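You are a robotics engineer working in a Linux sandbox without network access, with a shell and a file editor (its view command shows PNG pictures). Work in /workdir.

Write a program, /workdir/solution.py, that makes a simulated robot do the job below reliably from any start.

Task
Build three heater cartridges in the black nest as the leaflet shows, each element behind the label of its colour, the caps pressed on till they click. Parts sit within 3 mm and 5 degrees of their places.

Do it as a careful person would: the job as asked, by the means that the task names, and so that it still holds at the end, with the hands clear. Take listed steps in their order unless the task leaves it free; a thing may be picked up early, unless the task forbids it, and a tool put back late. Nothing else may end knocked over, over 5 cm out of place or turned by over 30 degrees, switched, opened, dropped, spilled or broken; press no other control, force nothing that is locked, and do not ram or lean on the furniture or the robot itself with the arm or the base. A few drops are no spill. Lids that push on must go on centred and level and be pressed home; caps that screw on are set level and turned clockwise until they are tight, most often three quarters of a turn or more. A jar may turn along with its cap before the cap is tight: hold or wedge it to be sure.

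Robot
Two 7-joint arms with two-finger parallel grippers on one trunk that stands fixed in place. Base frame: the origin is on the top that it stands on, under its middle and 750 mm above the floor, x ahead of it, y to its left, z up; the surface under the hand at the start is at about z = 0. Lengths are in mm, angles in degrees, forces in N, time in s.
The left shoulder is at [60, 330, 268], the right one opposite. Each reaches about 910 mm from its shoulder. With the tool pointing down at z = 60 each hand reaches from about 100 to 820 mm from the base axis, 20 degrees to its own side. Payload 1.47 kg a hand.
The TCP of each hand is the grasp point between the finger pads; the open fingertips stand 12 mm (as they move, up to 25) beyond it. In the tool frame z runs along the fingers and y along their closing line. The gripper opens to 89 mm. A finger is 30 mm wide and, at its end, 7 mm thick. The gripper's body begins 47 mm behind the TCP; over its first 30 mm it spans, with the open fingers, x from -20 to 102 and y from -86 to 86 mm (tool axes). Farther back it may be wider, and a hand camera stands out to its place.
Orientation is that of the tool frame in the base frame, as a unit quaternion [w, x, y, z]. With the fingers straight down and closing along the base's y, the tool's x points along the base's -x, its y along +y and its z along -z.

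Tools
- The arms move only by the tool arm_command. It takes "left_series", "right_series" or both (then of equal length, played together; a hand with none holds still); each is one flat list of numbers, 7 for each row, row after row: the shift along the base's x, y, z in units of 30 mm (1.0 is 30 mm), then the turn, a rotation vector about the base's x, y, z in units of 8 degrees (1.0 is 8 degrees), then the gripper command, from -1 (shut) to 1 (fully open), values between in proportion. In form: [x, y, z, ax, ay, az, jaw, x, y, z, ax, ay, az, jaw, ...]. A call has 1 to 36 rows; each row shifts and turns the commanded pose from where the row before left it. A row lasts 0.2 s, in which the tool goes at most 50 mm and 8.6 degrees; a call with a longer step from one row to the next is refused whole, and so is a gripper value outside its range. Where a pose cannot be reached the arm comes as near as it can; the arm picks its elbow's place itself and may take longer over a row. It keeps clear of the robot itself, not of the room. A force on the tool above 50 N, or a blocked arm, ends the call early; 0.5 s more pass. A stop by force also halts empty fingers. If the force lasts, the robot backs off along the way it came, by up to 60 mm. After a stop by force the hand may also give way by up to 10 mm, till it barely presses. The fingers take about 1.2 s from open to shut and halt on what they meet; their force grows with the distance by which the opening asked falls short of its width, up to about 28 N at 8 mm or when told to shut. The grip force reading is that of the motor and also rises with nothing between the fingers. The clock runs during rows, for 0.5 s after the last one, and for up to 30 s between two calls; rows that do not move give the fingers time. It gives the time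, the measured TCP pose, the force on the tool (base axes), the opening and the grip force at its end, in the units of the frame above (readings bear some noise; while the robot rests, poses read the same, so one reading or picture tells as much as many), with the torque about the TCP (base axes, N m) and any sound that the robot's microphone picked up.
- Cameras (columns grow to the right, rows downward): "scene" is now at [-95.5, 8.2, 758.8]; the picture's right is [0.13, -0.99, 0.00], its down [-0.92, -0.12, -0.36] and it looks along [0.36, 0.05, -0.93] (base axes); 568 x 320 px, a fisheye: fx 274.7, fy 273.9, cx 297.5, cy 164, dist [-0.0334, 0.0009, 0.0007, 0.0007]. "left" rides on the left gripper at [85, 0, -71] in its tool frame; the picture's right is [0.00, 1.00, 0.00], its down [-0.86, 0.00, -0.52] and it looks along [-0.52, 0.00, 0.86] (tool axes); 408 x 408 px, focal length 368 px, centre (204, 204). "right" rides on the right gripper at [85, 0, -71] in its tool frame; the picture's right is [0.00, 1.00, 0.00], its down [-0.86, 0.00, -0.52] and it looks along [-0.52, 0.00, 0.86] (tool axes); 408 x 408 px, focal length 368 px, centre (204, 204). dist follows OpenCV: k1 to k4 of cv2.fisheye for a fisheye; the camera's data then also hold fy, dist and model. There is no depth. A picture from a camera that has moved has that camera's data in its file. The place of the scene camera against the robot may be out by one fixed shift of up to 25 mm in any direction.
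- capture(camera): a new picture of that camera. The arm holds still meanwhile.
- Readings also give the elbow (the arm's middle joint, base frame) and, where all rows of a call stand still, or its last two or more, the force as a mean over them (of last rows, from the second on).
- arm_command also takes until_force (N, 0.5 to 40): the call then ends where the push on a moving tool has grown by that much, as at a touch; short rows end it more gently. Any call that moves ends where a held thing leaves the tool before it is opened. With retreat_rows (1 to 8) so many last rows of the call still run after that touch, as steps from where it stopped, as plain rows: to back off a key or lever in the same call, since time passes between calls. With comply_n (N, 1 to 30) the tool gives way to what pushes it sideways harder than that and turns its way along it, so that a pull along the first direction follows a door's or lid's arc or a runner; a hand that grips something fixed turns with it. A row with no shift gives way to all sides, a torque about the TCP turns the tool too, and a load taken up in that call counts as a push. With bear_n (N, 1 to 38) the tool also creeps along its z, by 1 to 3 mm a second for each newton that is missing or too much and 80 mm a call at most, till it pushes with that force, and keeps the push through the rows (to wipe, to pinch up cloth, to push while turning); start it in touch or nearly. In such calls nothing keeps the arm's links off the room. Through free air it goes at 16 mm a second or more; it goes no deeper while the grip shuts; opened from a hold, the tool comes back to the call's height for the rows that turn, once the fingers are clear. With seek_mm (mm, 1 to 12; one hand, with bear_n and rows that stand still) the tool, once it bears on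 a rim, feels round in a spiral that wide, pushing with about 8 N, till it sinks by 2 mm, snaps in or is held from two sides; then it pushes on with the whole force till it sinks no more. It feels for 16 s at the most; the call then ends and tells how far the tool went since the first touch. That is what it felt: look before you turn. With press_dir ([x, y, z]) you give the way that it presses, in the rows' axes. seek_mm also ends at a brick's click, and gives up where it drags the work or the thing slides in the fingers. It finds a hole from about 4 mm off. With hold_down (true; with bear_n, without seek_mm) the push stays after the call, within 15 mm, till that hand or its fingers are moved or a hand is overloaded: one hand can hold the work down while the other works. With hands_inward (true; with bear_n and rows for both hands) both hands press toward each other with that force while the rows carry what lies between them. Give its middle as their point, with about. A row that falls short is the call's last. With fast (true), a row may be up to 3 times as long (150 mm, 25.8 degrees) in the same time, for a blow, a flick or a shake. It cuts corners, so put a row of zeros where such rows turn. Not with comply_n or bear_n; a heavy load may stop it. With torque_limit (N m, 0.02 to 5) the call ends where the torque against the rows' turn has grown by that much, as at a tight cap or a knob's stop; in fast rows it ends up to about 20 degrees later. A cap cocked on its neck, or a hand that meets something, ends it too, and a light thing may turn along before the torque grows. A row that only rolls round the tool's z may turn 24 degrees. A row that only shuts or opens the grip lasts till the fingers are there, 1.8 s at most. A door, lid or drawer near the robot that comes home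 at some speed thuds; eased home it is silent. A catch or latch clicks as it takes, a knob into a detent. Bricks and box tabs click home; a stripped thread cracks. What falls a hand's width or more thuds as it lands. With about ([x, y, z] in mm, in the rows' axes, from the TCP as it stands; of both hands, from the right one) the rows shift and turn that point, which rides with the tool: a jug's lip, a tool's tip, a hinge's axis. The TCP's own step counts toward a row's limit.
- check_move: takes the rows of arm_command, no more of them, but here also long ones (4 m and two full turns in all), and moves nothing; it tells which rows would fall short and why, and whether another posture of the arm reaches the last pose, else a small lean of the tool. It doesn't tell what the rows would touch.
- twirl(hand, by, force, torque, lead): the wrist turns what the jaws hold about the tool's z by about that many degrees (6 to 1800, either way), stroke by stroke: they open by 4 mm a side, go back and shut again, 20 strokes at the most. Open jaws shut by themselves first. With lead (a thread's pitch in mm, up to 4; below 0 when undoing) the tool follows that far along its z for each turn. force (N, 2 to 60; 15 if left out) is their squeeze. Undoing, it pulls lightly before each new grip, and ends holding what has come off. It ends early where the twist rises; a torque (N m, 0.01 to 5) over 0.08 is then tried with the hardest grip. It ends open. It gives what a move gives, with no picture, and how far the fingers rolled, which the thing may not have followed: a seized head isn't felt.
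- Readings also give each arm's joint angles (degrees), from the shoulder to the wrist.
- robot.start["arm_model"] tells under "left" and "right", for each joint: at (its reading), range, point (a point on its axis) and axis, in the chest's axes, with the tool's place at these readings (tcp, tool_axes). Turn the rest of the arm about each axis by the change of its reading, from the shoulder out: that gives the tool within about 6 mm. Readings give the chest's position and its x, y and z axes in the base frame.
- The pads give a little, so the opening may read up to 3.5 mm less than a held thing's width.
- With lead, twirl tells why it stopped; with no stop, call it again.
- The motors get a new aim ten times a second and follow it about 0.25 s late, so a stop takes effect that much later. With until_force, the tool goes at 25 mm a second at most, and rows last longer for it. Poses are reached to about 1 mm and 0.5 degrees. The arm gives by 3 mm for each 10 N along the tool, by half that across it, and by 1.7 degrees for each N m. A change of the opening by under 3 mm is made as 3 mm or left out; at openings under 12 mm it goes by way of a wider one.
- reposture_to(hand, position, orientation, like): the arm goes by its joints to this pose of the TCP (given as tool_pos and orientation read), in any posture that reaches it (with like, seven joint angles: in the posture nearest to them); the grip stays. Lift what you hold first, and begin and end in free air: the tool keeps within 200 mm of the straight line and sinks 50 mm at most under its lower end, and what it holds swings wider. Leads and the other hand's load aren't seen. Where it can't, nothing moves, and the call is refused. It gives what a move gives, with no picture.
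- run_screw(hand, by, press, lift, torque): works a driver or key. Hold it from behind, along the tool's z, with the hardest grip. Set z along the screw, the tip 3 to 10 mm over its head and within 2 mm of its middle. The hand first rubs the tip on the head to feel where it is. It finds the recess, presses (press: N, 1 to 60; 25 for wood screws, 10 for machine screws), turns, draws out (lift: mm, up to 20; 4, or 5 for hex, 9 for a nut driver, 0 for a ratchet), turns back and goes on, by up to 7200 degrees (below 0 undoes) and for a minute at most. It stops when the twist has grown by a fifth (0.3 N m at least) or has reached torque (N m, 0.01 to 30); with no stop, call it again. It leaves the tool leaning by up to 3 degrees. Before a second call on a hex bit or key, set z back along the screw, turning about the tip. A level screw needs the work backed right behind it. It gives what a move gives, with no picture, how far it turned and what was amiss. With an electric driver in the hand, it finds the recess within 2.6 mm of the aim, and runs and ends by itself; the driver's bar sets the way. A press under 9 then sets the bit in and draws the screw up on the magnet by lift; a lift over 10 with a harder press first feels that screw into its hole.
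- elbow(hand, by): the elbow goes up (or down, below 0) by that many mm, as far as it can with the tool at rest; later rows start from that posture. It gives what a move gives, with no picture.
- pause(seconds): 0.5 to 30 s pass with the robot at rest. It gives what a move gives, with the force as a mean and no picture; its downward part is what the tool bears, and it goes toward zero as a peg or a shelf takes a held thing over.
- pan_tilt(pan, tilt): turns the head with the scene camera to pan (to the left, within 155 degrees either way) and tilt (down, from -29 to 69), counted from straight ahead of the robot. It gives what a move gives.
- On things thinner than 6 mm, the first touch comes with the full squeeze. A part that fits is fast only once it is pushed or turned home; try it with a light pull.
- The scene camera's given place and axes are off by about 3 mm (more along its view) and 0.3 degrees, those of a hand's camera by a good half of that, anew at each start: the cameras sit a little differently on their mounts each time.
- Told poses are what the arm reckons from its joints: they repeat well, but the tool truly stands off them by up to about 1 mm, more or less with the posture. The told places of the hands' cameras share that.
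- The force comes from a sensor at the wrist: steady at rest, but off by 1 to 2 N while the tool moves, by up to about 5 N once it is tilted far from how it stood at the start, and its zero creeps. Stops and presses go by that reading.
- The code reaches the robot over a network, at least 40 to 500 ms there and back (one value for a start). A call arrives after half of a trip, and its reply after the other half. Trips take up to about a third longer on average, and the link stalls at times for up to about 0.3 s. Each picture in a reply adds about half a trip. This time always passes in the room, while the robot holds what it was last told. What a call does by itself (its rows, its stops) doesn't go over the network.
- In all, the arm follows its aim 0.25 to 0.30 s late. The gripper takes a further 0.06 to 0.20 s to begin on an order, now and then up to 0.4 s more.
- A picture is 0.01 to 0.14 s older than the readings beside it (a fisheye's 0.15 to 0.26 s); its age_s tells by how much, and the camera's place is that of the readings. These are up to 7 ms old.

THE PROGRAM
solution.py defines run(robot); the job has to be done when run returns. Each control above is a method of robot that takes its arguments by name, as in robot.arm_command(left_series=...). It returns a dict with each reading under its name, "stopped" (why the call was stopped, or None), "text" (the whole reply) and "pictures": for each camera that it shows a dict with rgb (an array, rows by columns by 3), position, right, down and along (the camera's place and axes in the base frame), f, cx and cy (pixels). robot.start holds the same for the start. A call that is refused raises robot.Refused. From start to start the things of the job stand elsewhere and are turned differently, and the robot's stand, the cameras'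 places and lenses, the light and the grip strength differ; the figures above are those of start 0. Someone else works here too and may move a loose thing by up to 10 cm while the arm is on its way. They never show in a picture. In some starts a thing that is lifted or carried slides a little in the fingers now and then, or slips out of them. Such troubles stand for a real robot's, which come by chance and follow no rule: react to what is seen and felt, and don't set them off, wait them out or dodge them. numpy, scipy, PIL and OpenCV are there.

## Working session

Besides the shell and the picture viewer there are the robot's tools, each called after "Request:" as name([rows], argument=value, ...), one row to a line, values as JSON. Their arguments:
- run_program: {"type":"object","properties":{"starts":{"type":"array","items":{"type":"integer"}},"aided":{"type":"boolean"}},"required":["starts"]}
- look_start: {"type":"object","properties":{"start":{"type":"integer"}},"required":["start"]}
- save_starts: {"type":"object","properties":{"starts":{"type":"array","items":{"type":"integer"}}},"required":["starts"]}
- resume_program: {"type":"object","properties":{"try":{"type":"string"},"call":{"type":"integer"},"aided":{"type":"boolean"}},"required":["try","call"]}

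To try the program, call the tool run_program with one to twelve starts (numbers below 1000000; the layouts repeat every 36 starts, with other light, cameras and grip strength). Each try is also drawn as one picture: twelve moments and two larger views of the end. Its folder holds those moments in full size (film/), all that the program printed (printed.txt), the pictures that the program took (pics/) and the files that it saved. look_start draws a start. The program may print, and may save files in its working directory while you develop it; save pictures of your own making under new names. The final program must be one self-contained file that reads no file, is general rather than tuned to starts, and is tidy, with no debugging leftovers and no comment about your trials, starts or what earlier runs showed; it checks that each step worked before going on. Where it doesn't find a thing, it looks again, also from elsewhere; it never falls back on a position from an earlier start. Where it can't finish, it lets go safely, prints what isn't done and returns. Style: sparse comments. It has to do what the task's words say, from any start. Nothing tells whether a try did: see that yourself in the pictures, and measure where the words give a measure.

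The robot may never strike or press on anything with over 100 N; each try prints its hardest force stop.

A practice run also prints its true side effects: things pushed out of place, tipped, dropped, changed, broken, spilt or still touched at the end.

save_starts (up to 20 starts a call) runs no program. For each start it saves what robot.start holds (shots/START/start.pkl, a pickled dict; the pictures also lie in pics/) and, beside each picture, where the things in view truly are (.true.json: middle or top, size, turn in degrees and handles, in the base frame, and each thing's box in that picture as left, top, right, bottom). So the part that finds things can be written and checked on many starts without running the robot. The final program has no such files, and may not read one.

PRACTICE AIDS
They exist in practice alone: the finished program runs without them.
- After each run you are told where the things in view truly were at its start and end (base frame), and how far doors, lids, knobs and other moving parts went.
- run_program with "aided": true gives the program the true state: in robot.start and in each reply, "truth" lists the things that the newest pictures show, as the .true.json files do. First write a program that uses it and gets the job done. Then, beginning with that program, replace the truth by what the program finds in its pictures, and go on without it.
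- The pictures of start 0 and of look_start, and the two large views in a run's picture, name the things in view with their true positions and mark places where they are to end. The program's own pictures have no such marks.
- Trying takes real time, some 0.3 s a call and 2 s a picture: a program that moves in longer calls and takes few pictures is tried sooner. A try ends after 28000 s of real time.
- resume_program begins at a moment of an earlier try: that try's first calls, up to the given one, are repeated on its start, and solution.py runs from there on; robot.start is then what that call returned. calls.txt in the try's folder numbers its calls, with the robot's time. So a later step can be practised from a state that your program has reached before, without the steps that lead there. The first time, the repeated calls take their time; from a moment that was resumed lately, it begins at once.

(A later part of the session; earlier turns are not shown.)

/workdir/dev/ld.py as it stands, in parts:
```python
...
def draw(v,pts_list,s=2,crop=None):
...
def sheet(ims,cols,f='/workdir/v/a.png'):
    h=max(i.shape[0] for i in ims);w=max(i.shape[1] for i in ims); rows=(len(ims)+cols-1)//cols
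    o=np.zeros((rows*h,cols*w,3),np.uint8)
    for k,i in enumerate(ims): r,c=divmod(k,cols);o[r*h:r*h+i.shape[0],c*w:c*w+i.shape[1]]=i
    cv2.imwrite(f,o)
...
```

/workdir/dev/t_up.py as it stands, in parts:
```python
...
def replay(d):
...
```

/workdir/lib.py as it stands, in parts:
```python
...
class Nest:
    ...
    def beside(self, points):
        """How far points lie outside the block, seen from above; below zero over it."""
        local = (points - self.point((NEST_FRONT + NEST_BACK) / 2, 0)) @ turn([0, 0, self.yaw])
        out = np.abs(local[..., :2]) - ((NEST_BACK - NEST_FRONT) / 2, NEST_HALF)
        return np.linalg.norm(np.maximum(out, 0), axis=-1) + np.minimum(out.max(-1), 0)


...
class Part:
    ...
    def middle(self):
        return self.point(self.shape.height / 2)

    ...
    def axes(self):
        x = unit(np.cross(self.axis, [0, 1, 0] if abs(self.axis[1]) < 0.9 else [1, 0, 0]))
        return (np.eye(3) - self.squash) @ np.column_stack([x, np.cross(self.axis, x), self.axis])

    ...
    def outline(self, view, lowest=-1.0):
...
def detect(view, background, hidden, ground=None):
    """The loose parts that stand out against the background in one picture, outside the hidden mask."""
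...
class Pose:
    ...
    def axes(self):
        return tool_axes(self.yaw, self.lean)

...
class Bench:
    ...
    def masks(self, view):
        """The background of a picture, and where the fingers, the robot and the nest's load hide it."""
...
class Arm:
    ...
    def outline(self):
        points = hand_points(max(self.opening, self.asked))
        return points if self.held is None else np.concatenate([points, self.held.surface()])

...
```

```bash
cd /workdir; head -c 29000 src/50_job.py
```

```text
# ---------------------------------------------------------------- grasps

GRIP_DEPTH = {"barrel": 22.0, "wick": 12.0, "seal": 6.8, "cap": 12.0, **dict.fromkeys(COLOURS, 14.0)}
SQUEEZE = {"barrel": 8.0, "wick": 7.0, "seal": 6.0, "cap": 8.0, **dict.fromkeys(COLOURS, 8.0)}
HOVER, CARRY = 125.0, 100.0
PARK = {"left": 25.0, "right": -8.0}


@dataclass
class Grasp:
    arm: Arm
    part: Part
    yaw: float
    lean: float
    play: float = 18.0
    room: float = 0.0
    cost: float = 0.0

    @property
    def opening(self):
        return self.part.shape.grip_width + self.play

    @property
    def pose(self):
        """The hand round the part, its fingertips clear of the table."""
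        part = self.part
        sin, cos = math.sin(math.radians(self.lean)), math.cos(math.radians(self.lean))
        if part.stance == "lying":
            spot = part.point(min(part.shape.height / 2, 28.0))
            wanted = spot[2] - 9
        else:
            wanted = part.middle[2] + part.shape.height / 2 - GRIP_DEPTH[part.kind]
            # a leaning hand has to reach past the middle of a flat part
            spare = norm((part.middle - self.arm.chain.shoulder)[:2]) - BASE_KEEP_OUT - 15
            inset = np.clip(spare, 4, 10 if part.stance == "upright" else 4)
            spot = part.middle - min(self.lean, inset) * heading(self.yaw) * (wanted < 6)
        tips = at_height(spot, max(wanted, 1.2 + 15 * abs(sin)))
        return Pose(tips + tip_depth(part.shape.grip_width) * (sin * heading(self.yaw) + cos * UP), self.yaw, self.lean)

    def hover(self, out):
        pose = self.pose
        return pose.moved(out * max(HOVER - pose.at[2], 55))

    def way_out(self, bench):
        """How far the open hand keeps from other things, and which way it leaves: upward, else along the fingers."""
        points, pose = hand_points(self.opening), self.pose
        room, best = bench.room_at(points, pose, [self.part]), (-1.0, UP)
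        if room > 0 and (pose.at + points[points[:, 2] < -40] @ pose.axes.T)[:, 2].min() > 5:
            for out in (UP, -pose.axes[:, 2]):
                if best[0] < min(room, 10):
                    rooms = [bench.room_at(points, pose.moved(out * d), [self.part]) for d in (CARRY / 2, CARRY)]
                    best = max(best, (min(room, *rooms), out), key=lambda o: o[0])
        return best

    def outlook(self, bench):
        """A pose near the way in from which the camera sees the part."""
        behind, points, options = self.hover(-self.pose.axes[:, 2]), hand_points(self.opening), []
        for back in (45, 20, 0) if self.lean >= 0 else (0, -30, -60):
            pose = replace(behind, at=at_height(behind.at - back * heading(self.yaw), max(behind.at[2], HOVER - 25)))
            joints = self.arm.chain.posture(pose)
            if joints is not None and joints[3] < 172:
                options.append((min(bench.room_at(points, pose), 12), pose))
        return max(options, key=lambda o: o[0])[1] if options else behind


def grasp_choices(arm, part, stopgaps):
    """For each way round the part, its grasps with the preferred lean first, and what that way costs.

    A stopgap only serves to take the part to where a better grasp can be had.
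    """
    offset = part.middle - arm.chain.shoulder
    if part.stance == "lying":
        for side in [part] if part.shape.mouth or part.kind in COLOURS else [part, part.flipped()]:
            way = bearing(side.axis)
            yield [Grasp(arm, side, way, lean) for lean in (33, 29, 25)], 0
            yield [Grasp(arm, side, way + 180, lean) for lean in (-57, -61)], 30
            for yaw in (way, way + 180) if stopgaps else ():
                yield [Grasp(arm, side, yaw, lean) for lean in (0, 10, 20, -15, -30)], 150
    else:
        leans = (30, 26) if part.stance == "inverted" else range(0, 40 if stopgaps else 1, 3)
        for turned in range(-165, 166, 15):
            yield [Grasp(arm, part, bearing(offset) + turned, lean) for lean in leans], abs(turned) / 30


def grasps(arms, bench, part, play=18.0, stopgaps=True):
    found = []
    for arm in arms:
        if arm.chain.side * part.middle[1] < (-200 if part.middle[0] > 180 else -100):
            continue
        offset = (part.middle - arm.chain.shoulder)[:2]
        for choices, cost in grasp_choices(arm, part, stopgaps):
            for grasp in choices:
                grasp.play = play
                wrist = offset + 272 * math.sin(math.radians(grasp.lean)) * heading(grasp.yaw)[:2]
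                if norm(wrist) < 210:
                    continue
                grasp.room, out = grasp.way_out(bench)
                joints = arm.chain.posture(grasp.pose) if grasp.room > 1.5 else None
                if joints is not None and arm.chain.posture(grasp.pose.moved(CARRY * out)) is not None:
                    grasp.cost = (cost + 300 / (min(grasp.room, 25) + 2) + norm(offset) / 25 + 5 * arm.parked
                                  + abs(joints[6] - arm.joints[6]) / 45
                                  + (grasp.lean + 20) * (part.stance == "upright" and grasp.lean > 0))
                    found.append(grasp)
                    if grasp.room > 10:
                        break
    return found


# ---------------------------------------------------------------- moving and looking

class Worker:
    """Gets the hands about and keeps track of what is on the table."""

    def __init__(self, robot):
        self.robot = robot
        self.arms = [Arm(robot, name) for name in HANDS]
        self.bench = Bench([arm.chain.shoulder for arm in self.arms])
        self.nests = {}

    def gaps(self, arm, start, goal):
        """How far the hand and the elbow keep clear along the way that the joints take."""
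        points, gaps = arm.outline()[::2], []
        lowest = min(arm.chain.forward(joints)[0][2] for joints in (start, goal)) - 50
        for joints in np.linspace(start, goal, 3 + int(np.abs(goal - start).max() / 5)):
            at, axes, _, _ = arm.chain.forward(joints)
            placed = at_height(at, max(at[2], lowest)) + points @ axes.T
            gaps.append((min(self.bench.clearance(placed), placed[:, 2].min() - 10), arm.chain.wall_gap(joints)))
        return np.array(gaps)

    def is_free(self, arm, postures):
        """Whether a route keeps clear; its first and last legs may come as near as its ends are."""
        legs = [self.gaps(arm, a, b) for a, b in zip([arm.joints] + postures, postures)]
        wanted = np.full((len(legs), 2), 14.0)
        for end in (0, -1):
            wanted[end] = np.minimum(wanted[end], legs[end][end] - 2)
        return all(np.all(leg >= least) for leg, least in zip(legs, wanted))

    def routes(self, arm, goal):
        """Lists of poses that end at the goal: straight there, then by ever wider and higher ways."""
        def via(pose, radius, z, sector, lean):
            offset, side = pose.at - arm.chain.shoulder, arm.chain.side
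            way = side * np.clip(side * bearing(offset), -sector, sector + 20)
            return arm.around(max(norm(offset[:2]), radius) if z < 300 else radius, way, max(pose.at[2], z),
                              np.clip(wrap(pose.yaw - bearing(offset)), -165, 165), pose.lean * lean)

        yield [goal]
        for how in ((0, 150, 45, 1), (290, 160, 55, 0), (290, 210, 55, 0), (340, 380, 50, 0), (290, 380, 70, 0)):
            first, last = via(arm.pose, *how), via(goal, *how)
            yield from ([last, goal], [first, goal], [first, last, goal])

    def swing_to(self, arm, goal):
        if arm.chain.posture(goal) is None:
            return False
        for route in self.routes(arm, goal):
            postures = [arm.chain.posture(pose) for pose in route]
            if all(joints is not None for joints in postures) and self.is_free(arm, postures):
                for pose, joints in zip(route, postures):
                    arrived = arm.swing(pose, joints)
                    if not arrived:
                        break
                if arrived is not None or (pose is goal and len(route) > 1 and route[-2].at[2] > 200):
                    return bool(arrived)
        log("no route", arm.pose, goal)
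        return False

    def travel(self, arm, goal):
        """Brings a hand to a pose in free air, with the other one out of the way."""
        for other in self.arms:
            if other is not arm and not other.parked:
                self.park(other)
        return self.swing_to(arm, goal)

    def park(self, arm):
        pose = arm.around(290, PARK[arm.name], 330, np.clip(arm.chain.side * arm.joints[6], -90, 90))
        if not self.swing_to(arm, pose):
            arm.rise(380)
            if not self.swing_to(arm, pose):
                raise Trouble(f"the {arm.name} hand cannot get out of the way")
        arm.parked = True

    def look_round(self, radius, way):
        views = []
        for arm in self.arms:
            sense = math.copysign(1, arm.chain.side * arm.joints[6])
            for yaw in (135, 67.5, 0, -67.5, -135):
                if self.swing_to(arm, arm.around(radius, way * arm.chain.side, 330, sense * yaw)):
                    views.append(arm.look())
        return views

    def survey(self):
        views, bench = [], self.bench
        for arm in self.arms:
            arm.asked = FULL_OPENING
            arm.rise(380)
        for radius, way in ((290, -14), (330, -30), (300, 0)):
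            views += self.look_round(radius, way)
            bench.nest = find_nest(views + [View(self.robot.start["pictures"]["scene"], "scene")])
            if bench.nest is not None:
                break
        else:
            raise Trouble("the nest was not found")
        for view in views:
            bench.observe(view)
        for arm in self.arms:
            arm.chain.wall = bench.wall
        log("wall", bench.wall, bench.back, bench.nest.centre)
        for arm in self.arms[::-1]:
            views += self.calibrate(arm, [view for view in views if view.camera == arm.name])
        bench.parts, bench.nest = [], self.nests["left"]
        for view in views:
            bench.observe(self.arms[HANDS.index(view.camera)].locate(view))
        log("parts", [(p.kind, p.foot[:2].round().tolist(), round(float(p.score), 2)) for p in bench.parts], "MISSING", bench.missing())

    def calibrate(self, arm, earlier):
        nest, views = self.bench.nest, []
        way = bearing(nest.centre - arm.chain.shoulder)
        for shots in (((250, 120), (135, 120), (135, 0), (135, -120)), ((160, 60), (160, 0), (160, -60))):
            sense = math.copysign(1, arm.chain.side * arm.joints[6])
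            for z, yaw in shots:
                if self.travel(arm, Pose(at_height(nest.centre, z), way + sense * yaw)):
                    views.append(arm.look())
            if len(views) > 2:
                arm.match_camera(earlier + views)
                arm.mount, self.nests[arm.name], share = calibrate(views, nest)
                log("calibrated", arm.name, arm.mount, self.nests[arm.name], share, len(views))
                if share > 0.5:
                    return views
        raise Trouble(f"the {arm.name} camera does not show the nest clearly")

    def look_at(self, spot, toward):
        """Takes in a picture of the table round a spot, if it can be from the given side."""
        options = []
        for arm, yaw, aside, z in itertools.product(self.arms, range(0, 360, 30), (60, 120), (230, 320)):
            pose = Pose(at_height(spot + aside * heading(yaw), z), yaw)
            reach = norm((pose.at - arm.chain.shoulder)[:2])
            if 230 < reach < 560 and pose.at[0] > 120 and self.bench.room_at(arm.outline()[::2], pose) > 25:
                options.append((abs(wrap(yaw - toward)) + aside / 2 + z / 2 + reach / 10 + 20 * arm.parked, arm, pose))
        for _, arm, pose in sorted(options, key=lambda o: o[0])[:12]:
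            if self.travel(arm, pose):
                self.bench.observe(arm.look())
                log("looked at", spot, [(p.kind, p.stance, p.middle[:2].round().tolist(), round(float(p.score), 2)) for p in self.bench.near(spot, 200)], "MISSING", self.bench.missing())
                return

    def look_for(self, kinds, near=None):
        """Looks round a spot and then over the whole table till no part of these kinds is missing."""
        spots = [np.array([x, y, 0.0]) for x in (40, 220, 400, 540) for y in (-450, -270, -90, 90, 270, 450)]
        centre = self.bench.nest.centre if near is None else near
        spots.sort(key=lambda spot: norm(spot - centre))
        looks = [(centre, toward) for toward in (0, 120, 240)] + [(spot, 0) for spot in spots]
        for spot, toward in looks + [(spot, 135) for spot in spots]:
            if not set(kinds) & set(self.bench.missing()):
                return
            self.bench.upset = True
            self.look_at(spot, toward)


# ---------------------------------------------------------------- taking and putting down

def tilt(part):
    """The lean at which the hand holds a part upright; the part is given in the tool's axes."""
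    return -math.degrees(math.atan2(part.axis[0], -part.axis[2]))


def carrying(arm, foot, yaw):
    """The pose at which the held part stands upright on a point."""
    pose = Pose(np.zeros(3), yaw, tilt(arm.held))
    return pose.moved(foot - pose.axes @ arm.held.foot)


def in_hand(view, part, search):
    """Where a held part shows, if it can only shift across the fingers' length."""
    x, y, _ = view.tool_axes.T
    strain = np.clip(1 - (view.opening + 0.5) / part.shape.grip_width, 0, 0.3)
    part = replace(part.from_tool(view.tool_at, view.tool_axes), squash=strain * np.outer(y, y))
    seen = refine(view, part, [3 * x, 3 * y], search=search)
    return seen.in_tool(view.tool_at, view.tool_axes)


class Handler(Worker):
    """Picks parts up and puts them down."""

    def __init__(self, robot):
        super().__init__(robot)
        self.failed, self.keep_free = [], []

    def best_grasp(self, parts):
        def cost(grasp):
            return grasp.cost + 40 * sum(
                old.arm is grasp.arm and norm(old.part.middle - grasp.part.middle) < 10
                and abs(wrap(old.yaw - grasp.yaw)) < 25 and abs(old.lean - grasp.lean) < 5 for old in self.failed)

        for play in (18.0, 9.0):
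            found = [grasp for part in parts for grasp in grasps(self.arms, self.bench, part, play)]
            if found:
                return min(found, key=cost)
        return None

    def confirm(self, view, part):
        """The part as a close picture shows it, or None if it is not there."""
        bench = self.bench
        bench.forget(part.middle, 8)
        bench.observe(view)
        seen = next((p for p in bench.near(part.middle, 12) if p.kind == part.kind and p.score > 0.5), None)
        if seen is None:
            seen = refine_resting(view.without(behind_hand(view)), part, search=7.0)
            inside = np.nonzero(seen.silhouette(view, 0, view.size[::-1]))
            log("confirm by edges", part.kind, part.foot, seen.foot, round(seen.score, 2), len(inside[0]), [(p.kind, round(float(p.score), 2)) for p in bench.near(part.middle, 12)])
            if (len(inside[0]) < 200 or seen.score < 0.45 or np.mean(view.tints["table"][inside]) > 0.25
                    or colour_match(view, seen, inside) < 0.7):
                return None
            seen = right_way_round(view, seen) if bench.upset else seen
        seen = as_before(view, seen, part)
        log("confirm", part.kind, part.foot, seen.foot, seen.stance, round(float(seen.score), 2))
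        bench.forget(seen.middle, 12)
        bench.parts.append(seen)
        return seen

    def pick(self, grasp):
        """Takes a part and lifts it; returns whether that worked."""
        arm, bench = grasp.arm, self.bench
        if arm.opening > grasp.opening + 3:
            arm.grip(grasp.opening)
        log("pick", grasp.part.kind, grasp.part.stance, grasp.part.foot, arm.name, grasp.yaw, grasp.lean, "cost", grasp.cost)
        if not self.travel(arm, grasp.outlook(bench)):
            return False
        part = self.confirm(arm.look(), grasp.part)
        if part is None:
            self.look_for([grasp.part.kind], grasp.part.middle)
            return False
        if angle_between(part.axis, grasp.part.axis) > 20:
            return False
        if part.stance == "lying":
            grasp.yaw += wrap(bearing(part.axis) - bearing(grasp.part.axis))
        grasp.part, arm.asked = part, grasp.opening
        room, out = grasp.way_out(bench)
        if room < 1 or not arm.can_follow(grasp.hover(out), grasp.pose):
            return False
        arm.follow(grasp.hover(out), rest=3)
        bench.parts.remove(part)
        if not (arm.follow(grasp.pose, until_force=4.0) and self.close_on(arm, part)):
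            arm.follow(grasp.hover(out))
            self.look_for([part.kind], part.middle)
            return False
        arm.follow(arm.pose.moved(10 * UP), arm.pose.moved(CARRY * out))
        return True

    def close_on(self, arm, part):
        """Shuts the fingers; opens them again unless the part sits between them as planned."""
        opening, width = arm.asked, part.shape.grip_width
        arm.grip(width - SQUEEZE[part.kind])
        if arm.grips and arm.opening < width + 2.5:
            view = arm.look()
            held = part.in_tool(view.tool_at, view.tool_axes)
            held.foot[1] = held.axis[1] = 0.0
            seen = in_hand(view, held, 5.0)
            log("held", held.foot, held.axis, "seen", seen.foot - held.foot, seen.score)
            if abs(seen.foot[0] - held.foot[0]) < 3 and seen.score > 0.3:
                arm.held, arm.held_as_seen = held, seen
                return True
        arm.grip(opening)
        return False

    def has_slid(self, arm, view):
        before = arm.held_as_seen
        now = in_hand(view, before, 2.0)
        log("in hand", now.foot - before.foot, now.score, before.score, "w", arm.opening)
        shift = min(abs(now.foot[0] - part.foot[0]) for part in (before, arm.held))
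        return shift > (1.8 if before.kind in COLOURS else 1.2) or now.score < 0.6 * before.score

    def let_go(self, arm):
        width, arm.held = arm.held.shape.grip_width, None
        arm.grip(width + 12)
        arm.rise(HOVER)

    def places(self, arm):
        """Poses that put the held part on free table, upright if the hand can lean so far; best first."""
        lean = tilt(arm.held)
        if abs(lean) > 100:
            lean = wrap(lean - math.copysign(90, lean))
        if not -66 < lean < 40:
            lean = wrap(lean + 90) if lean < 0 else wrap(lean - 90)
        points = np.concatenate([hand_points(arm.held.shape.grip_width + 18), arm.held.surface()])
        options = []
        for radius, way, turned in itertools.product((245, 280, 320, 370, 420), range(-80, 41, 8), range(-135, 181, 45)):
            spot = arm.around(radius, arm.chain.side * way, 0, turned, lean)
            part = arm.held.from_tool(np.zeros(3), spot.axes)
            pose = spot.moved(-at_height(part.middle, part.surface()[:, 2].min()))
            part = arm.held.from_tool(pose.at, pose.axes)
            room = self.bench.room_at(points[::2], pose)
            if room > 6 and on_table(part.middle):
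                crowding = sum(max(reach - norm((part.middle - p)[:2]), 0) for p, reach in self.keep_free)
                options.append((900 / min(room, 35) + norm(pose.at - arm.at) / 30 + abs(turned) / 60 + crowding, pose, part))
        options.sort(key=lambda o: o[0])
        for stopgaps in (False, True):
            for _, pose, part in options:
                if all(arm.chain.posture(p) is not None for p in (pose, pose.moved(CARRY * UP))) and any(
                        grasp.room > 8 for grasp in grasps([arm], self.bench, part, stopgaps=stopgaps)):
                    yield pose, part

    def set_aside(self, arm):
        """Puts the held part on a free place, from where it can be taken afresh."""
        for pose, part in itertools.islice(self.places(arm), 6):
            log("aside", pose, part.stance, part.middle)
            if not self.travel(arm, pose.moved(CARRY * UP)):
                continue
            arm.follow(pose.moved(25 * UP), until_force=3.0)
            arm.follow(pose.moved(-6 * UP), step=2.5, until_force=3.0)
            log("set down at", arm.at[2] - pose.at[2])
            if arm.at[2] < pose.at[2] + 20:
                part.score = 0.6
                self.bench.parts.append(part)
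                self.let_go(arm)
                return
            arm.rise(pose.at[2] + CARRY)
        raise Trouble(f"there is no free place for the {arm.held.kind}")


# ---------------------------------------------------------------- the job

STEPS = (("barrel",), COLOURS, ("wick",), ("seal",), ("cap",))
ENTRY = {"barrel": NEST_TOP, "wick": STEM_TIP, "seal": STEM_TIP, "cap": STEM_TIP, **dict.fromkeys(COLOURS, RIM)}
# heights of a part's foot, as (low enough, aimed at): over the stem's tip, and in its place
THREADED = {"wick": (69.0, 66.0), "seal": (69.0, 66.0), "cap": (62.5, 60.5)}
INSERTED = {"barrel": (8.5, 1.0), "wick": (53.0, 26.0), "seal": (59.0, 52.0), "cap": (54.5, 47.0),
            **dict.fromkeys(COLOURS, (12.5, 5.0))}
STACK_HEIGHT = {"barrel": RIM, "wick": RIM, "seal": 62.7, "cap": 66.8, **dict.fromkeys(COLOURS, RIM)}
TRIES = 16


def find_socket(view, centre):
    rim = ring(SOCKET_R, 0.0, 60)
    points = centre + rim.points
    start = best_shift(view, points, rim.runs, shift_grid(3.0, 0.5))
    x, share = fit_edges(lambda v: [(view, points + [v[0], v[1], 0], rim.runs, 0.15 * v[2])],
                         [*start[:2], 0], [9, 9, 3], (2.5, 1.5))
    return centre + [x[0], x[1], 0] if share > 0.5 else centre


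def find_barrel(view, centre):
    return refine(view, Part("barrel", at_height(centre, FLOOR), UP), LEVEL, search=3.0, lowest=45.0)


def find_stem(view, centre, colour):
    return refine(view, Part(colour, at_height(centre, FLOOR + 4), UP), LEVEL, search=2.5, lowest=55.0)


def shows_seated(view, centre, colour, kind):
    """Whether a picture shows a barrel, an element or a wick in its place."""
    view = view.without(behind_hand(view))
    barrel = find_barrel(view, centre)
    stem = find_stem(view, barrel.foot, colour)
    tip = view.project(np.array([stem.point(h) for h in np.linspace(52, 65, 14)]))
    coloured = np.mean(view.sample(tip, view.tints[colour].astype(np.float32)))

    def light(radius, z):
        points = at_height(barrel.foot, z) + ring(radius, 0.0, 36).points
        points = points[np.argsort(np.linalg.norm(points - view.place, axis=1))[:18]]
        return np.median(view.sample(view.project(points), view.tints["light"]))

    filled = light(8.0, 55.0) / light(14.5, RIM)
    log("SEATED?", kind, "barrel", barrel.foot - centre, round(barrel.score, 2), "stem", round(stem.score, 2), round(float(coloured), 2), "filled", round(float(filled), 2))
    if kind == "barrel":
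        return barrel.score > 0.45 and norm((barrel.foot - centre)[:2]) < 2.5
    return coloured > 0.6 and (kind != "wick" or filled > 0.65)


class Job(Handler):
    def nest_pose(self, arm, i):
        """A pose over a socket from which the camera sees past the held part."""
        centre = self.nests[arm.name].socket(i)
        way, body, options = bearing(centre - arm.chain.shoulder), hand_points(50), []
        for turned in range(-150, 151, 15):
            pose = carrying(arm, at_height(centre - 30 * heading(way + turned), CARRY), way + turned)
            room = self.bench.room_at(body[body[:, 2] < -40], carrying(arm, at_height(centre, FLOOR + 20), way + turned))
            options.append((300 / np.clip(room, 0.1, 30) + abs(turned - arm.chain.side * arm.joints[6]) / 45, pose))
        return [pose for _, pose in sorted(options, key=lambda o: o[0])]

    def lower(self, arm, aim, yaw, enough, goal):
        """Lowers the held part's foot toward a goal height, feeling for the way if it catches too soon."""
        soft = arm.held.kind in ("wick", "seal")
        if arm.load.foot[2] > goal + 5:
            arm.follow(carrying(arm, at_height(aim, arm.held.from_tool(arm.at, arm.axes).foot[2]), yaw), rest=1)
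            arm.follow(carrying(arm, at_height(aim, goal), yaw), step=3.0, until_force=5.0 if soft else 12.0)
            log("STOP", arm.held.kind, arm.load.foot - at_height(aim, 0), "tips", arm.tips_height)
        for width in (2.0, 3.5):
            if arm.load.foot[2] > enough:
                arm.bear(4.0 if soft else 8.0, seek_mm=width)
                log("SEEK", arm.held.kind, arm.load.foot - at_height(aim, 0), "tips", arm.tips_height)
        return arm.load.foot[2] <= enough

    def insert(self, arm, i):
        """Brings the held part into its place and lets go; if that fails, it stays in the hand."""
        kind, nest = arm.held.kind, self.nests[arm.name]
        if not any(self.travel(arm, pose) for pose in self.nest_pose(arm, i)[:4]):
            return False
        view, yaw = arm.look(), arm.pose.yaw
        if self.has_slid(arm, view):
            return False
        view = view.without(behind_hand(view))
        if kind == "barrel":
            first = last = find_socket(view, nest.socket(i))
        else:
            barrel = find_barrel(view, nest.socket(i))
            first = last = barrel.foot if barrel.score > 0.4 else nest.socket(i)
            if kind in THREADED:
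                stem = find_stem(view, last, nest.colours[i])
                first = stem.foot if stem.score > 0.4 else last
        log("aim", (last - nest.socket(i))[:2], (first - last)[:2])
        arm.clicked = False
        arm.follow(*(carrying(arm, at_height(first, z), yaw) for z in (CARRY - 5, ENTRY[kind] + 8)), step=12)
        if (kind not in THREADED or self.lower(arm, first, yaw, *THREADED[kind])) and self.lower(arm, last, yaw, *INSERTED[kind]):
            self.let_go(arm)
            return True
        arm.rise(arm.at[2] + CARRY - arm.load.foot[2])
        return False

    def touch(self, arm, i):
        """Sets the fingertips on a stack, one on each side of the stem; returns its height."""
        arm.asked = 19.0
        pose = Pose(at_height(self.nests[arm.name].socket(i), HOVER), arm.pose.yaw)
        arm.follow(pose, rest=4)
        arm.follow(replace(pose, at=at_height(pose.at, 72 + tip_depth(19))), until_force=3.0)
        if arm.tips_height < 73.5:
            arm.follow(replace(pose, at=at_height(pose.at, 52 + tip_depth(19))), step=2.0, until_force=3.0)
        log("TOUCH", arm.tips_height)
        return arm.tips_height

    def press_home(self, arm):
        """Presses on a cap that the fingertips touch, harder till it clicks."""
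        for force in (25.0, 38.0, 38.0):
            if not arm.clicked:
                arm.bear(force)
                log("PRESS", force, arm.tips_height, arm.read("force"), arm.clicked)
        for force in (42.0, 47.0):
            if not arm.clicked:
                arm.follow(arm.pose.moved(-0.3 * (force - arm.read("force")[2]) * UP), step=1.0, rest=3)
                log("PRESS", force, arm.tips_height, arm.read("force"), arm.clicked)
        return arm.clicked

    def is_seated(self, arm, i, kind):
        """Checks a part that was left in a socket; seals and caps are pressed down."""
        nest = self.nests[arm.name]
        if kind not in ("seal", "cap") and shows_seated(arm.look(), nest.socket(i), nest.colours[i], kind):
            return True
        if self.touch(arm, i) > STACK_HEIGHT[kind] + 2:
            arm.bear(6.0)
        seated = abs(arm.tips_height - STACK_HEIGHT[kind]) < 2.5
        if seated and kind == "cap":
            seated = self.press_home(arm)
        arm.rise(HOVER)
        if seated and kind not in ("seal", "cap"):
            arm.grip(45.0)
            seated = shows_seated(arm.look(), nest.socket(i), nest.colours[i], kind)
        return seated

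    def choose(self, kinds):
        """A grasp for one of the parts that are due, or for a part that is in their way."""
        bench = self.bench
        if not any(bench.loose(kind) for kind in kinds):
            self.look_for(kinds)
        parts = [part for kind in kinds for part in bench.loose(kind)]
        if not parts:
            raise Trouble("a part was not found: " + ", ".join(k for k in kinds if bench.wanted(k)))
        grasp = self.best_grasp(parts)
        hemmed_in = [] if grasp else parts
        for other in [p for part in hemmed_in for p in bench.near(part.middle, 130) if p not in parts]:
            grasp = grasp or self.best_grasp([other])
        if grasp is None:
            raise Trouble(f"the {parts[0].kind} is out of reach")
        self.keep_free = [(grasp.part.middle, 40)] + [(part.middle, 150) for part in hemmed_in]
        return grasp

    def add_part(self, level):
        """One attempt at the next part of a step."""
        bench, grasp = self.bench, self.choose(STEPS[level])
        arm, kind, i = grasp.arm, 
```

```bash
cd /workdir; tail -c +28700 src/50_job.py; cat dev/x_drop.py; cat dev/t_up.py; cat dev/ld.py; cat dev/sm.sh dev/st.sh; cat dev/plan.py
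```

```text
")
        self.keep_free = [(grasp.part.middle, 40)] + [(part.middle, 150) for part in hemmed_in]
        return grasp

    def add_part(self, level):
        """One attempt at the next part of a step."""
        bench, grasp = self.bench, self.choose(STEPS[level])
        arm, kind, i = grasp.arm, grasp.part.kind, None
        try:
            if not self.pick(grasp):
                self.failed.append(grasp)
                return
            if kind in STEPS[level] and abs(tilt(arm.held)) < 4 and grasp.part.stance == "upright":
                i = min((i for i in range(3) if len(bench.built[i]) == level and (level != 1 or bench.nest.colours[i] == kind)),
                        key=lambda i: norm(bench.nest.socket(i) - arm.chain.shoulder))
            if i is None or not self.insert(arm, i):
                self.set_aside(arm)
                return
            last_seen = bench.nest.socket(i)
        except Dropped:
            last_seen, arm.held, bench.upset = arm.load.middle, None, True
            log("DROPPED", kind, last_seen)
            arm.grip(SHAPES[kind].grip_width + 12)
            arm.rise(HOVER)
        if i is not None and norm((last_seen - bench.nest.socket(i))[:2]) < 15 and self.is_seated(arm, i, kind):
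            bench.built[i].append(kind)
            log("BUILT", kind, i)
        else:
            self.look_for([kind], last_seen)

    def build(self):
        self.survey()
        if self.bench.missing():
            self.look_for(self.bench.missing())
        for level, kinds in enumerate(STEPS):
            for _ in range(TRIES):
                if any(self.bench.wanted(kind) for kind in kinds):
                    self.add_part(level)
            if any(self.bench.wanted(kind) for kind in kinds):
                raise Trouble("too many attempts failed")

    def clear_hands(self):
        """Puts down what is held, and takes both hands away."""
        for arm in self.arms:
            try:
                if arm.held is not None:
                    self.set_aside(arm)
            except (Trouble, Dropped):
                arm.held = None
                arm.follow(arm.pose.moved(-2 * CARRY * UP), until_force=3.0)
                arm.grip(arm.opening + 15)
            if not arm.parked:
                arm.rise(HOVER)
                self.park(arm)


def run(robot):
    job = Job(robot)
    for step in (job.build, job.clear_hands):
        try:
            step()
        except (Trouble, robot.Refused) as trouble:
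            print("Stopped:", trouble)
            log("TROUBLE", trouble)
    left = [f"{job.bench.wanted(kind)} x {kind}" for kind in STOCK if job.bench.wanted(kind)]
    print("Not done: still to be fitted are " + ", ".join(left) if left else "All three cartridges are built.")

_Job = Job
class Job(_Job):
    """lets parts fall near the nest at random moments"""
    P = 0.45
    def __init__(self, robot):
        super().__init__(robot)
        self.rng = np.random.default_rng(int(abs(robot.start["pictures"]["scene"]["rgb"].astype(int).sum())) % 100000)
        self.count = {}
    def truth(self, kind):
        r = self.robot.capture(camera="scene")
        t = r.get("truth"); t = t["things"] if isinstance(t, dict) else t
        key = kind if kind in COLOURS else {"cap": "end cap"}.get(kind, kind)
        n = self.bench.nest
        log("XTRUTH", kind, [(turn([0, 0, -n.yaw]) @ (np.array(x["centre"]) - at_height(n.centre, 0))).round().tolist() + [x["size"], x.get("yaw")] for x in t if key in x["name"]])
    def look_for(self, kinds, near=None):
        if getattr(self, "fresh", None):
            self.truth(self.fresh); self.fresh = None
        return super().look_for(kinds, near)
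    def insert(self, arm, i):
        kind, rng = arm.held.kind, self.rng
        level = "e" if kind in COLOURS else kind
        if rng.random() < self.P and self.count.get(level, 0) < 2:
            self.count[level] = self.count.get(level, 0) + 1
            came = arm.at.copy()
            if not any(self.travel(arm, pose) for pose in self.nest_pose(arm, i)[:4]):
                return False
            mode = rng.choice(["fly", "fly", "still", "down"])
            held, here = arm.held, arm.pose
            if mode == "fly":
                back = unit(at_height(came - arm.at, 0)) * rng.uniform(50, 110)
                if arm.can_follow(here.moved(back)): arm.follow(here.moved(back))
                rows = arm.rows([here], rng.uniform(12, 25))
            elif mode == "down":
                c = self.nests[arm.name].socket(i)
                rows = arm.rows([carrying(arm, at_height(c, z), here.yaw) for z in (CARRY - 5, ENTRY[kind] + 8)], 8)
            else:
                rows = arm.rows([here] * 2)
            k = 0 if mode != "down" else int(rng.integers(0, 3))
            arm.asked = SHAPES[kind].grip_width + 5
            rows = [r[:6] + [r[6] if n < k else 2 * arm.asked / FULL_OPENING - 1] for n, r in enumerate(rows)]
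            arm.held = None
            arm.send(rows + [[0.0] * 6 + rows[-1][6:]] * 3)
            arm.held = held
            log("XDROP", kind, mode, i)
            self.fresh = kind
            raise Dropped(arm)
        return super().insert(arm, i)
# replays the views of a run with the bench upset; lists what is detected on or near the nest
from plan import *
import re
lib.log=lambda *a:0
def replay(d):
    L=open(d+'/log.txt').read().replace('np.float64','').split('\n'); V={v.n:v for v in run_views(d)}
    b=lib.Bench([np.array([60,330,268.]),np.array([60,-330,268.])]); nests={}; drop=0
    for l in L:
        if l.startswith('calibrated'):
            m=re.search(r'array\(\[(.*?)\]\), yaw=\((.*?)\), colours=(\(.*?\))',l)
            b.nest=lib.Nest(np.array(eval('['+m[1]+']')),float(m[2]),eval(m[3]))
        elif l.startswith('BUILT'): b.built[int(l.split()[2])].append(l.split()[1]); drop=0
        elif l.startswith('DROPPED'): drop=3; b.upset=True
        elif l.startswith('PIC') and b.upset: yield V[int(l.split()[1])],b,drop; drop=max(drop-1,0)
def one(d):
    out=[]; t=time.time(); n=0
    for v,b,drop in replay(d):
        if not drop or v.held is not None: continue
        n+=1; bg,h=b.masks(v)
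        for p in lib.detect(v,bg,h,b.ground):
            if b.nest.beside(p.middle)<35 and not b.on_fixture(p):
                out.append(f" n{v.n} {p.kind} {p.stance} {p.middle.round()} ax{p.axis[2]:.2f} s{p.score:.2f}")
    return d[-11:]+f' {n} views {time.time()-t:.0f}s\n'+'\n'.join(out)
if __name__=='__main__':
    for r in Pool(2).imap(one,[f'/workdir/runs/019_start{s}' for s in sys.argv[1:]]): print(r,flush=True)
import sys,json,glob,cv2,numpy as np
sys.path.insert(0,'/workdir')
np.set_printoptions(suppress=True,linewidth=200,precision=2)
import lib
def load(f):
    d=json.load(open(f.replace('.png','.json'))); d['rgb']=cv2.imread(f)[...,::-1].copy()
    v=lib.View(d,f.split('_')[-1][:-4]); v.file=f; return v
def draw(v,pts_list,s=2,crop=None):
    im=cv2.resize(v.rgb[...,::-1].astype(np.uint8),None,fx=s,fy=s,interpolation=cv2.INTER_CUBIC)
    for P,c in zip(pts_list,[(0,255,0),(255,0,255),(0,255,255),(255,255,0)]*20):
        for u in v.project(P): 
            x,y=((u+.5)*s-.5).round().astype(int)
            if 0<=x<im.shape[1]-1 and 0<=y<im.shape[0]-1: im[y:y+2,x:x+2]=c
    if crop is not None:
        c,h=crop; x,y=(np.clip(v.project(c),h,v.size-h)*s).astype(int); im=im[y-h*s:y+h*s,x-h*s:x+h*s]
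    return im
def sheet(ims,cols,f='/workdir/v/a.png'):
    h=max(i.shape[0] for i in ims);w=max(i.shape[1] for i in ims); rows=(len(ims)+cols-1)//cols
    o=np.zeros((rows*h,cols*w,3),np.uint8)
    for k,i in enumerate(ims): r,c=divmod(k,cols);o[r*h:r*h+i.shape[0],c*w:c*w+i.shape[1]]=i
    cv2.imwrite(f,o)
KN={'cartridge barrel':'barrel','wick tube':'wick','silicone seal':'seal','end cap':'cap','red heater element':'red','yellow heater element':'yellow','blue heater element':'blue'}
def truth(s):
    T={}
    for c in ['scene','left','right']:
        for t in json.load(open(f'/workdir/shots/{s%36}/pics/000_{c}.true.json'))['things']:
            if t['name'] in KN: T[(KN[t['name']],tuple(t['centre']))]=1
    return [(k,np.array(c)) for k,c in T]

CAM_AT=np.array([85.,0,-71]); CAM_AX=np.array([[0,1,0],[-.857,0,-.515],[-.515,0,.857]])
def hand(v,opening=88.7):
    if v.camera!='scene':
        v.tool_axes=v.told_axes.T@CAM_AX; v.tool_at=v.told_place-v.tool_axes@CAM_AT; v.opening=opening
    return v

import pickle
def run_views(d):
    fs=[f for f in sorted(glob.glob(f'{d}/pics/*.png'),key=lambda f:int(f.split('/')[-1].split('_')[0])) if not f.split('/')[-1].startswith('000') and 'scene' not in f]
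    M=[]
    with open(f'{d}/views.pkl','rb') as f:
        while True:
            try: M.append(pickle.load(f))
            except EOFError: break
    V=[]
    for m in M:
        while True:
            f=fs.pop(0); p=json.load(open(f.replace('.png','.json')))['position']
            if np.linalg.norm(np.array(p)-m['place'])<.5: break
        v=load(f); v.place,v.axes=m['mount']; v.tool_at,v.tool_axes,v.opening=m['tool_at'],m['tool_axes'],m['opening']
        v.held=None if m['held'] is None else lib.Part(*m['held']); v.n=m['n']; v.drift=m.get('drift',np.zeros(3)); v.read_pose=m.get('read_pose'); V.append(v)
    return V
#!/bin/sh
# key events of a run's log
grep -E "^(pick|confirm by|STOP|SEEK|TOUCH|PRESS|SEATED|DROPPED|looked|aside|set down|TROUBLE|no route|refused|check|parts|mouth|in hand|held|real|Traceback)|heard|left the|slip" $1/log.txt | sed -e 's/np.float64//g' -e 's/  */ /g' | cut -c1-${2:-150}
#!/bin/sh
# one line of statistics per run folder
for d in "$@"; do f=$d/log.txt
echo "$d t=$(grep -o ' t [0-9.]*' $f | tail -1 | cut -c4-) gap $(sed -n '/^wall/,$p' $f | grep -o 'gap -\?[0-9]*' | awk '{print $2}' | sort -n | head -1) seeks $(grep -c ^SEEK $f) drop $(grep -c ^DROPPED $f) picks $(grep -c ^pick $f) aside $(grep -c ^aside $f) refused $(grep -c ^refused $f) noroute $(grep -c '^no route' $f) looked $(grep -c ^looked $f) thud $(grep -c thud $f) $(grep -o 'stops so far: [0-9]*, the hardest at [0-9]* N' $f | tail -1) $(grep -E '^(TROUBLE|Traceback)' $f | head -2)"
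done
# offline: can every part of every layout be grasped, with the true leaflet and carton as tall things
from ld import *
import pickle,time
from scipy import ndimage
from multiprocessing import Pool
class R: pass
W=[759,690,546,702,651,645,603,645,645,546,630,705,540,633,636,606,558,702,750,645,651,606,735,657,699,696,726,609,624,591,705,549,555,546,636,585]
def job(s):
    r=R(); r.start=pickle.load(open(f'/workdir/shots/{s}/start.pkl','rb'))
    j=lib.Job(r); b=j.bench
    b.wall=-W[s]+8
    for x in j.arms: x.chain.wall=b.wall
    b.nest=lib.find_nest([load(f'/workdir/shots/{s}/pics/000_scene.png')]); j.nests={'left':b.nest,'right':b.nest}
    un=b.cells[...,0]>715
    for t in [t for c in ('scene','left','right') for t in json.load(open(f'/workdir/shots/{s}/pics/000_{c}.true.json'))['things'] if t['name'][:5] in('leafl','stock')]:
        a=np.radians(t['yaw']); Rm=np.array([[np.cos(a),np.sin(a)],[-np.sin(a),np.cos(a)]])
        un|=(np.abs((b.cells[...,:2]-t['centre'][:2])@Rm.T)<np.array(t['size'][:2])/2).all(-1)
    b.room=5*(ndimage.distance_transform_edt(~un)-ndimage.distance_transform_edt(un))
    b.parts=[lib.resting(k,c) for k,c in truth(s)]
    return j
def one(s):
    j=job(s); b=j.bench; bad=[];t=time.time()
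    for p in b.parts:
        G=j.best_grasp([p])
        if G is None: bad.append((p.kind,p.foot[:2].round().tolist(),None))
        elif G.room<6 or (G.lean>0 and p.foot[0]>330): bad.append((p.kind,p.foot[:2].round().tolist(),G.arm.name,G.lean,round(G.room)))
    return s,len(b.parts),round(time.time()-t),bad
if __name__=='__main__':
    lib.log=lambda *a:0
    for r in Pool(2).imap(one,list(map(int,sys.argv[1:])) or range(36)):
        if r[3]: print(*r,flush=True)
```

View /workdir/start0/pics/000_scene.png

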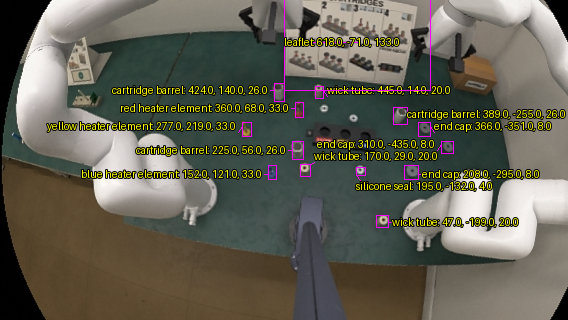

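```bash
cd /workdir/dev; cat > t_up2.py <<'E'
from t_up import *
ims=[]
for s,ns in [(a.split(':')[0],list(map(int,a.split(':')[1].split(',')))) for a in sys.argv[1:]]:
    for v,b,drop in replay(f'/workdir/runs/019_start{s}'):
        if v.n in ns:
            bg,h=b.masks(v); P=[p for p in lib.detect(v,bg,h,b.ground) if b.nest.beside(p.middle)<60]
            print(s,v.n,[(p.kind,p.stance,p.middle.round().tolist(),round(p.axis[2],2),round(p.score,2)) for p in P])
            a=draw(v,[p.foot+p.outline(v).points@p.axes.T for p in P],1)
            m=np.zeros_like(a); m[bg]=(0,90,0); m[~bg]=(255,255,255); m[h]=m[h]//2+np.array((100,0,0),np.uint8)
            ims+=[a,m]
sheet(ims,4)
E
for s in 6 16 28; do echo == $s; grep -E "^(PIC|DROPPED|XDROP|looked|TROUBLE)" ../runs/019_start$s/log.txt | sed 's/np.float64//g' | cut -c1-100 | awk '/DROPPED/{c=9} c>0{print; c--}' | tail -12; done
```

```text
== 6
PIC 33 left
PIC 34 left
PIC 35 left
DROPPED red [274.18 150.84 133.02]
PIC 64 left
looked at [274.18 150.84 133.02] [('seal', 'upright', [199.0, 41.0], 0.77), ('seal', 'upright', [408
PIC 65 left
looked at [274.18 150.84 133.02] [('seal', 'upright', [199.0, 41.0], 0.77), ('seal', 'upright', [408
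PIC 66 left
looked at [274.18 150.84 133.02] [('seal', 'upright', [199.0, 41.0], 0.77), ('seal', 'upright', [408
PIC 67 left
looked at [220.  90.   0.] [('seal', 'upright', [198.0, 39.0], 0.73), ('wick', 'upright', [151.0, -5
== 16
PIC 44 left
PIC 45 left
XDROP yellow still 1
DROPPED yellow [274.21 140.54 133.32]
PIC 46 left
looked at [274.21 140.54 133.32] [('yellow', 'lying', [337.0, 155.0], 0.48), ('wick', 'upright', [20
PIC 47 left
PIC 48 left
PIC 49 left
PIC 50 left
PIC 51 left
PIC 52 left
== 28
looked at [228.93 105.68 126.22] [('barrel', 'inverted', [288.0, 203.0], 0.54), ('barrel', 'lying', 
PIC 88 left
PIC 89 left
DROPPED blue [233.5  -15.24 133.54]
PIC 106 left
looked at [233.5  -15.24 133.54] [('blue', 'lying', [285.0, 47.0], 0.48), ('seal', 'upright', [209.0
PIC 107 left
PIC 108 left
PIC 109 left
PIC 110 left
PIC 111 left
PIC 112 left
```

```bash
cd /workdir/dev; python3 t_up2.py 6:64,65 16:46,47 28:106,107
```

```text
6 64 [('seal', 'upright', [198.0, 38.0, 4.0], np.float64(1.0), np.float64(0.74))]
6 65 []
16 46 [('yellow', 'lying', [340.0, 156.0, 8.0], np.float64(-0.13), np.float64(0.55)), ('wick', 'upright', [205.0, 80.0, 20.0], np.float64(1.0), np.float64(0.39))]
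16 47 []
28 106 [('blue', 'lying', [284.0, 48.0, 8.0], np.float64(-0.13), np.float64(0.47))]
28 107 []
```

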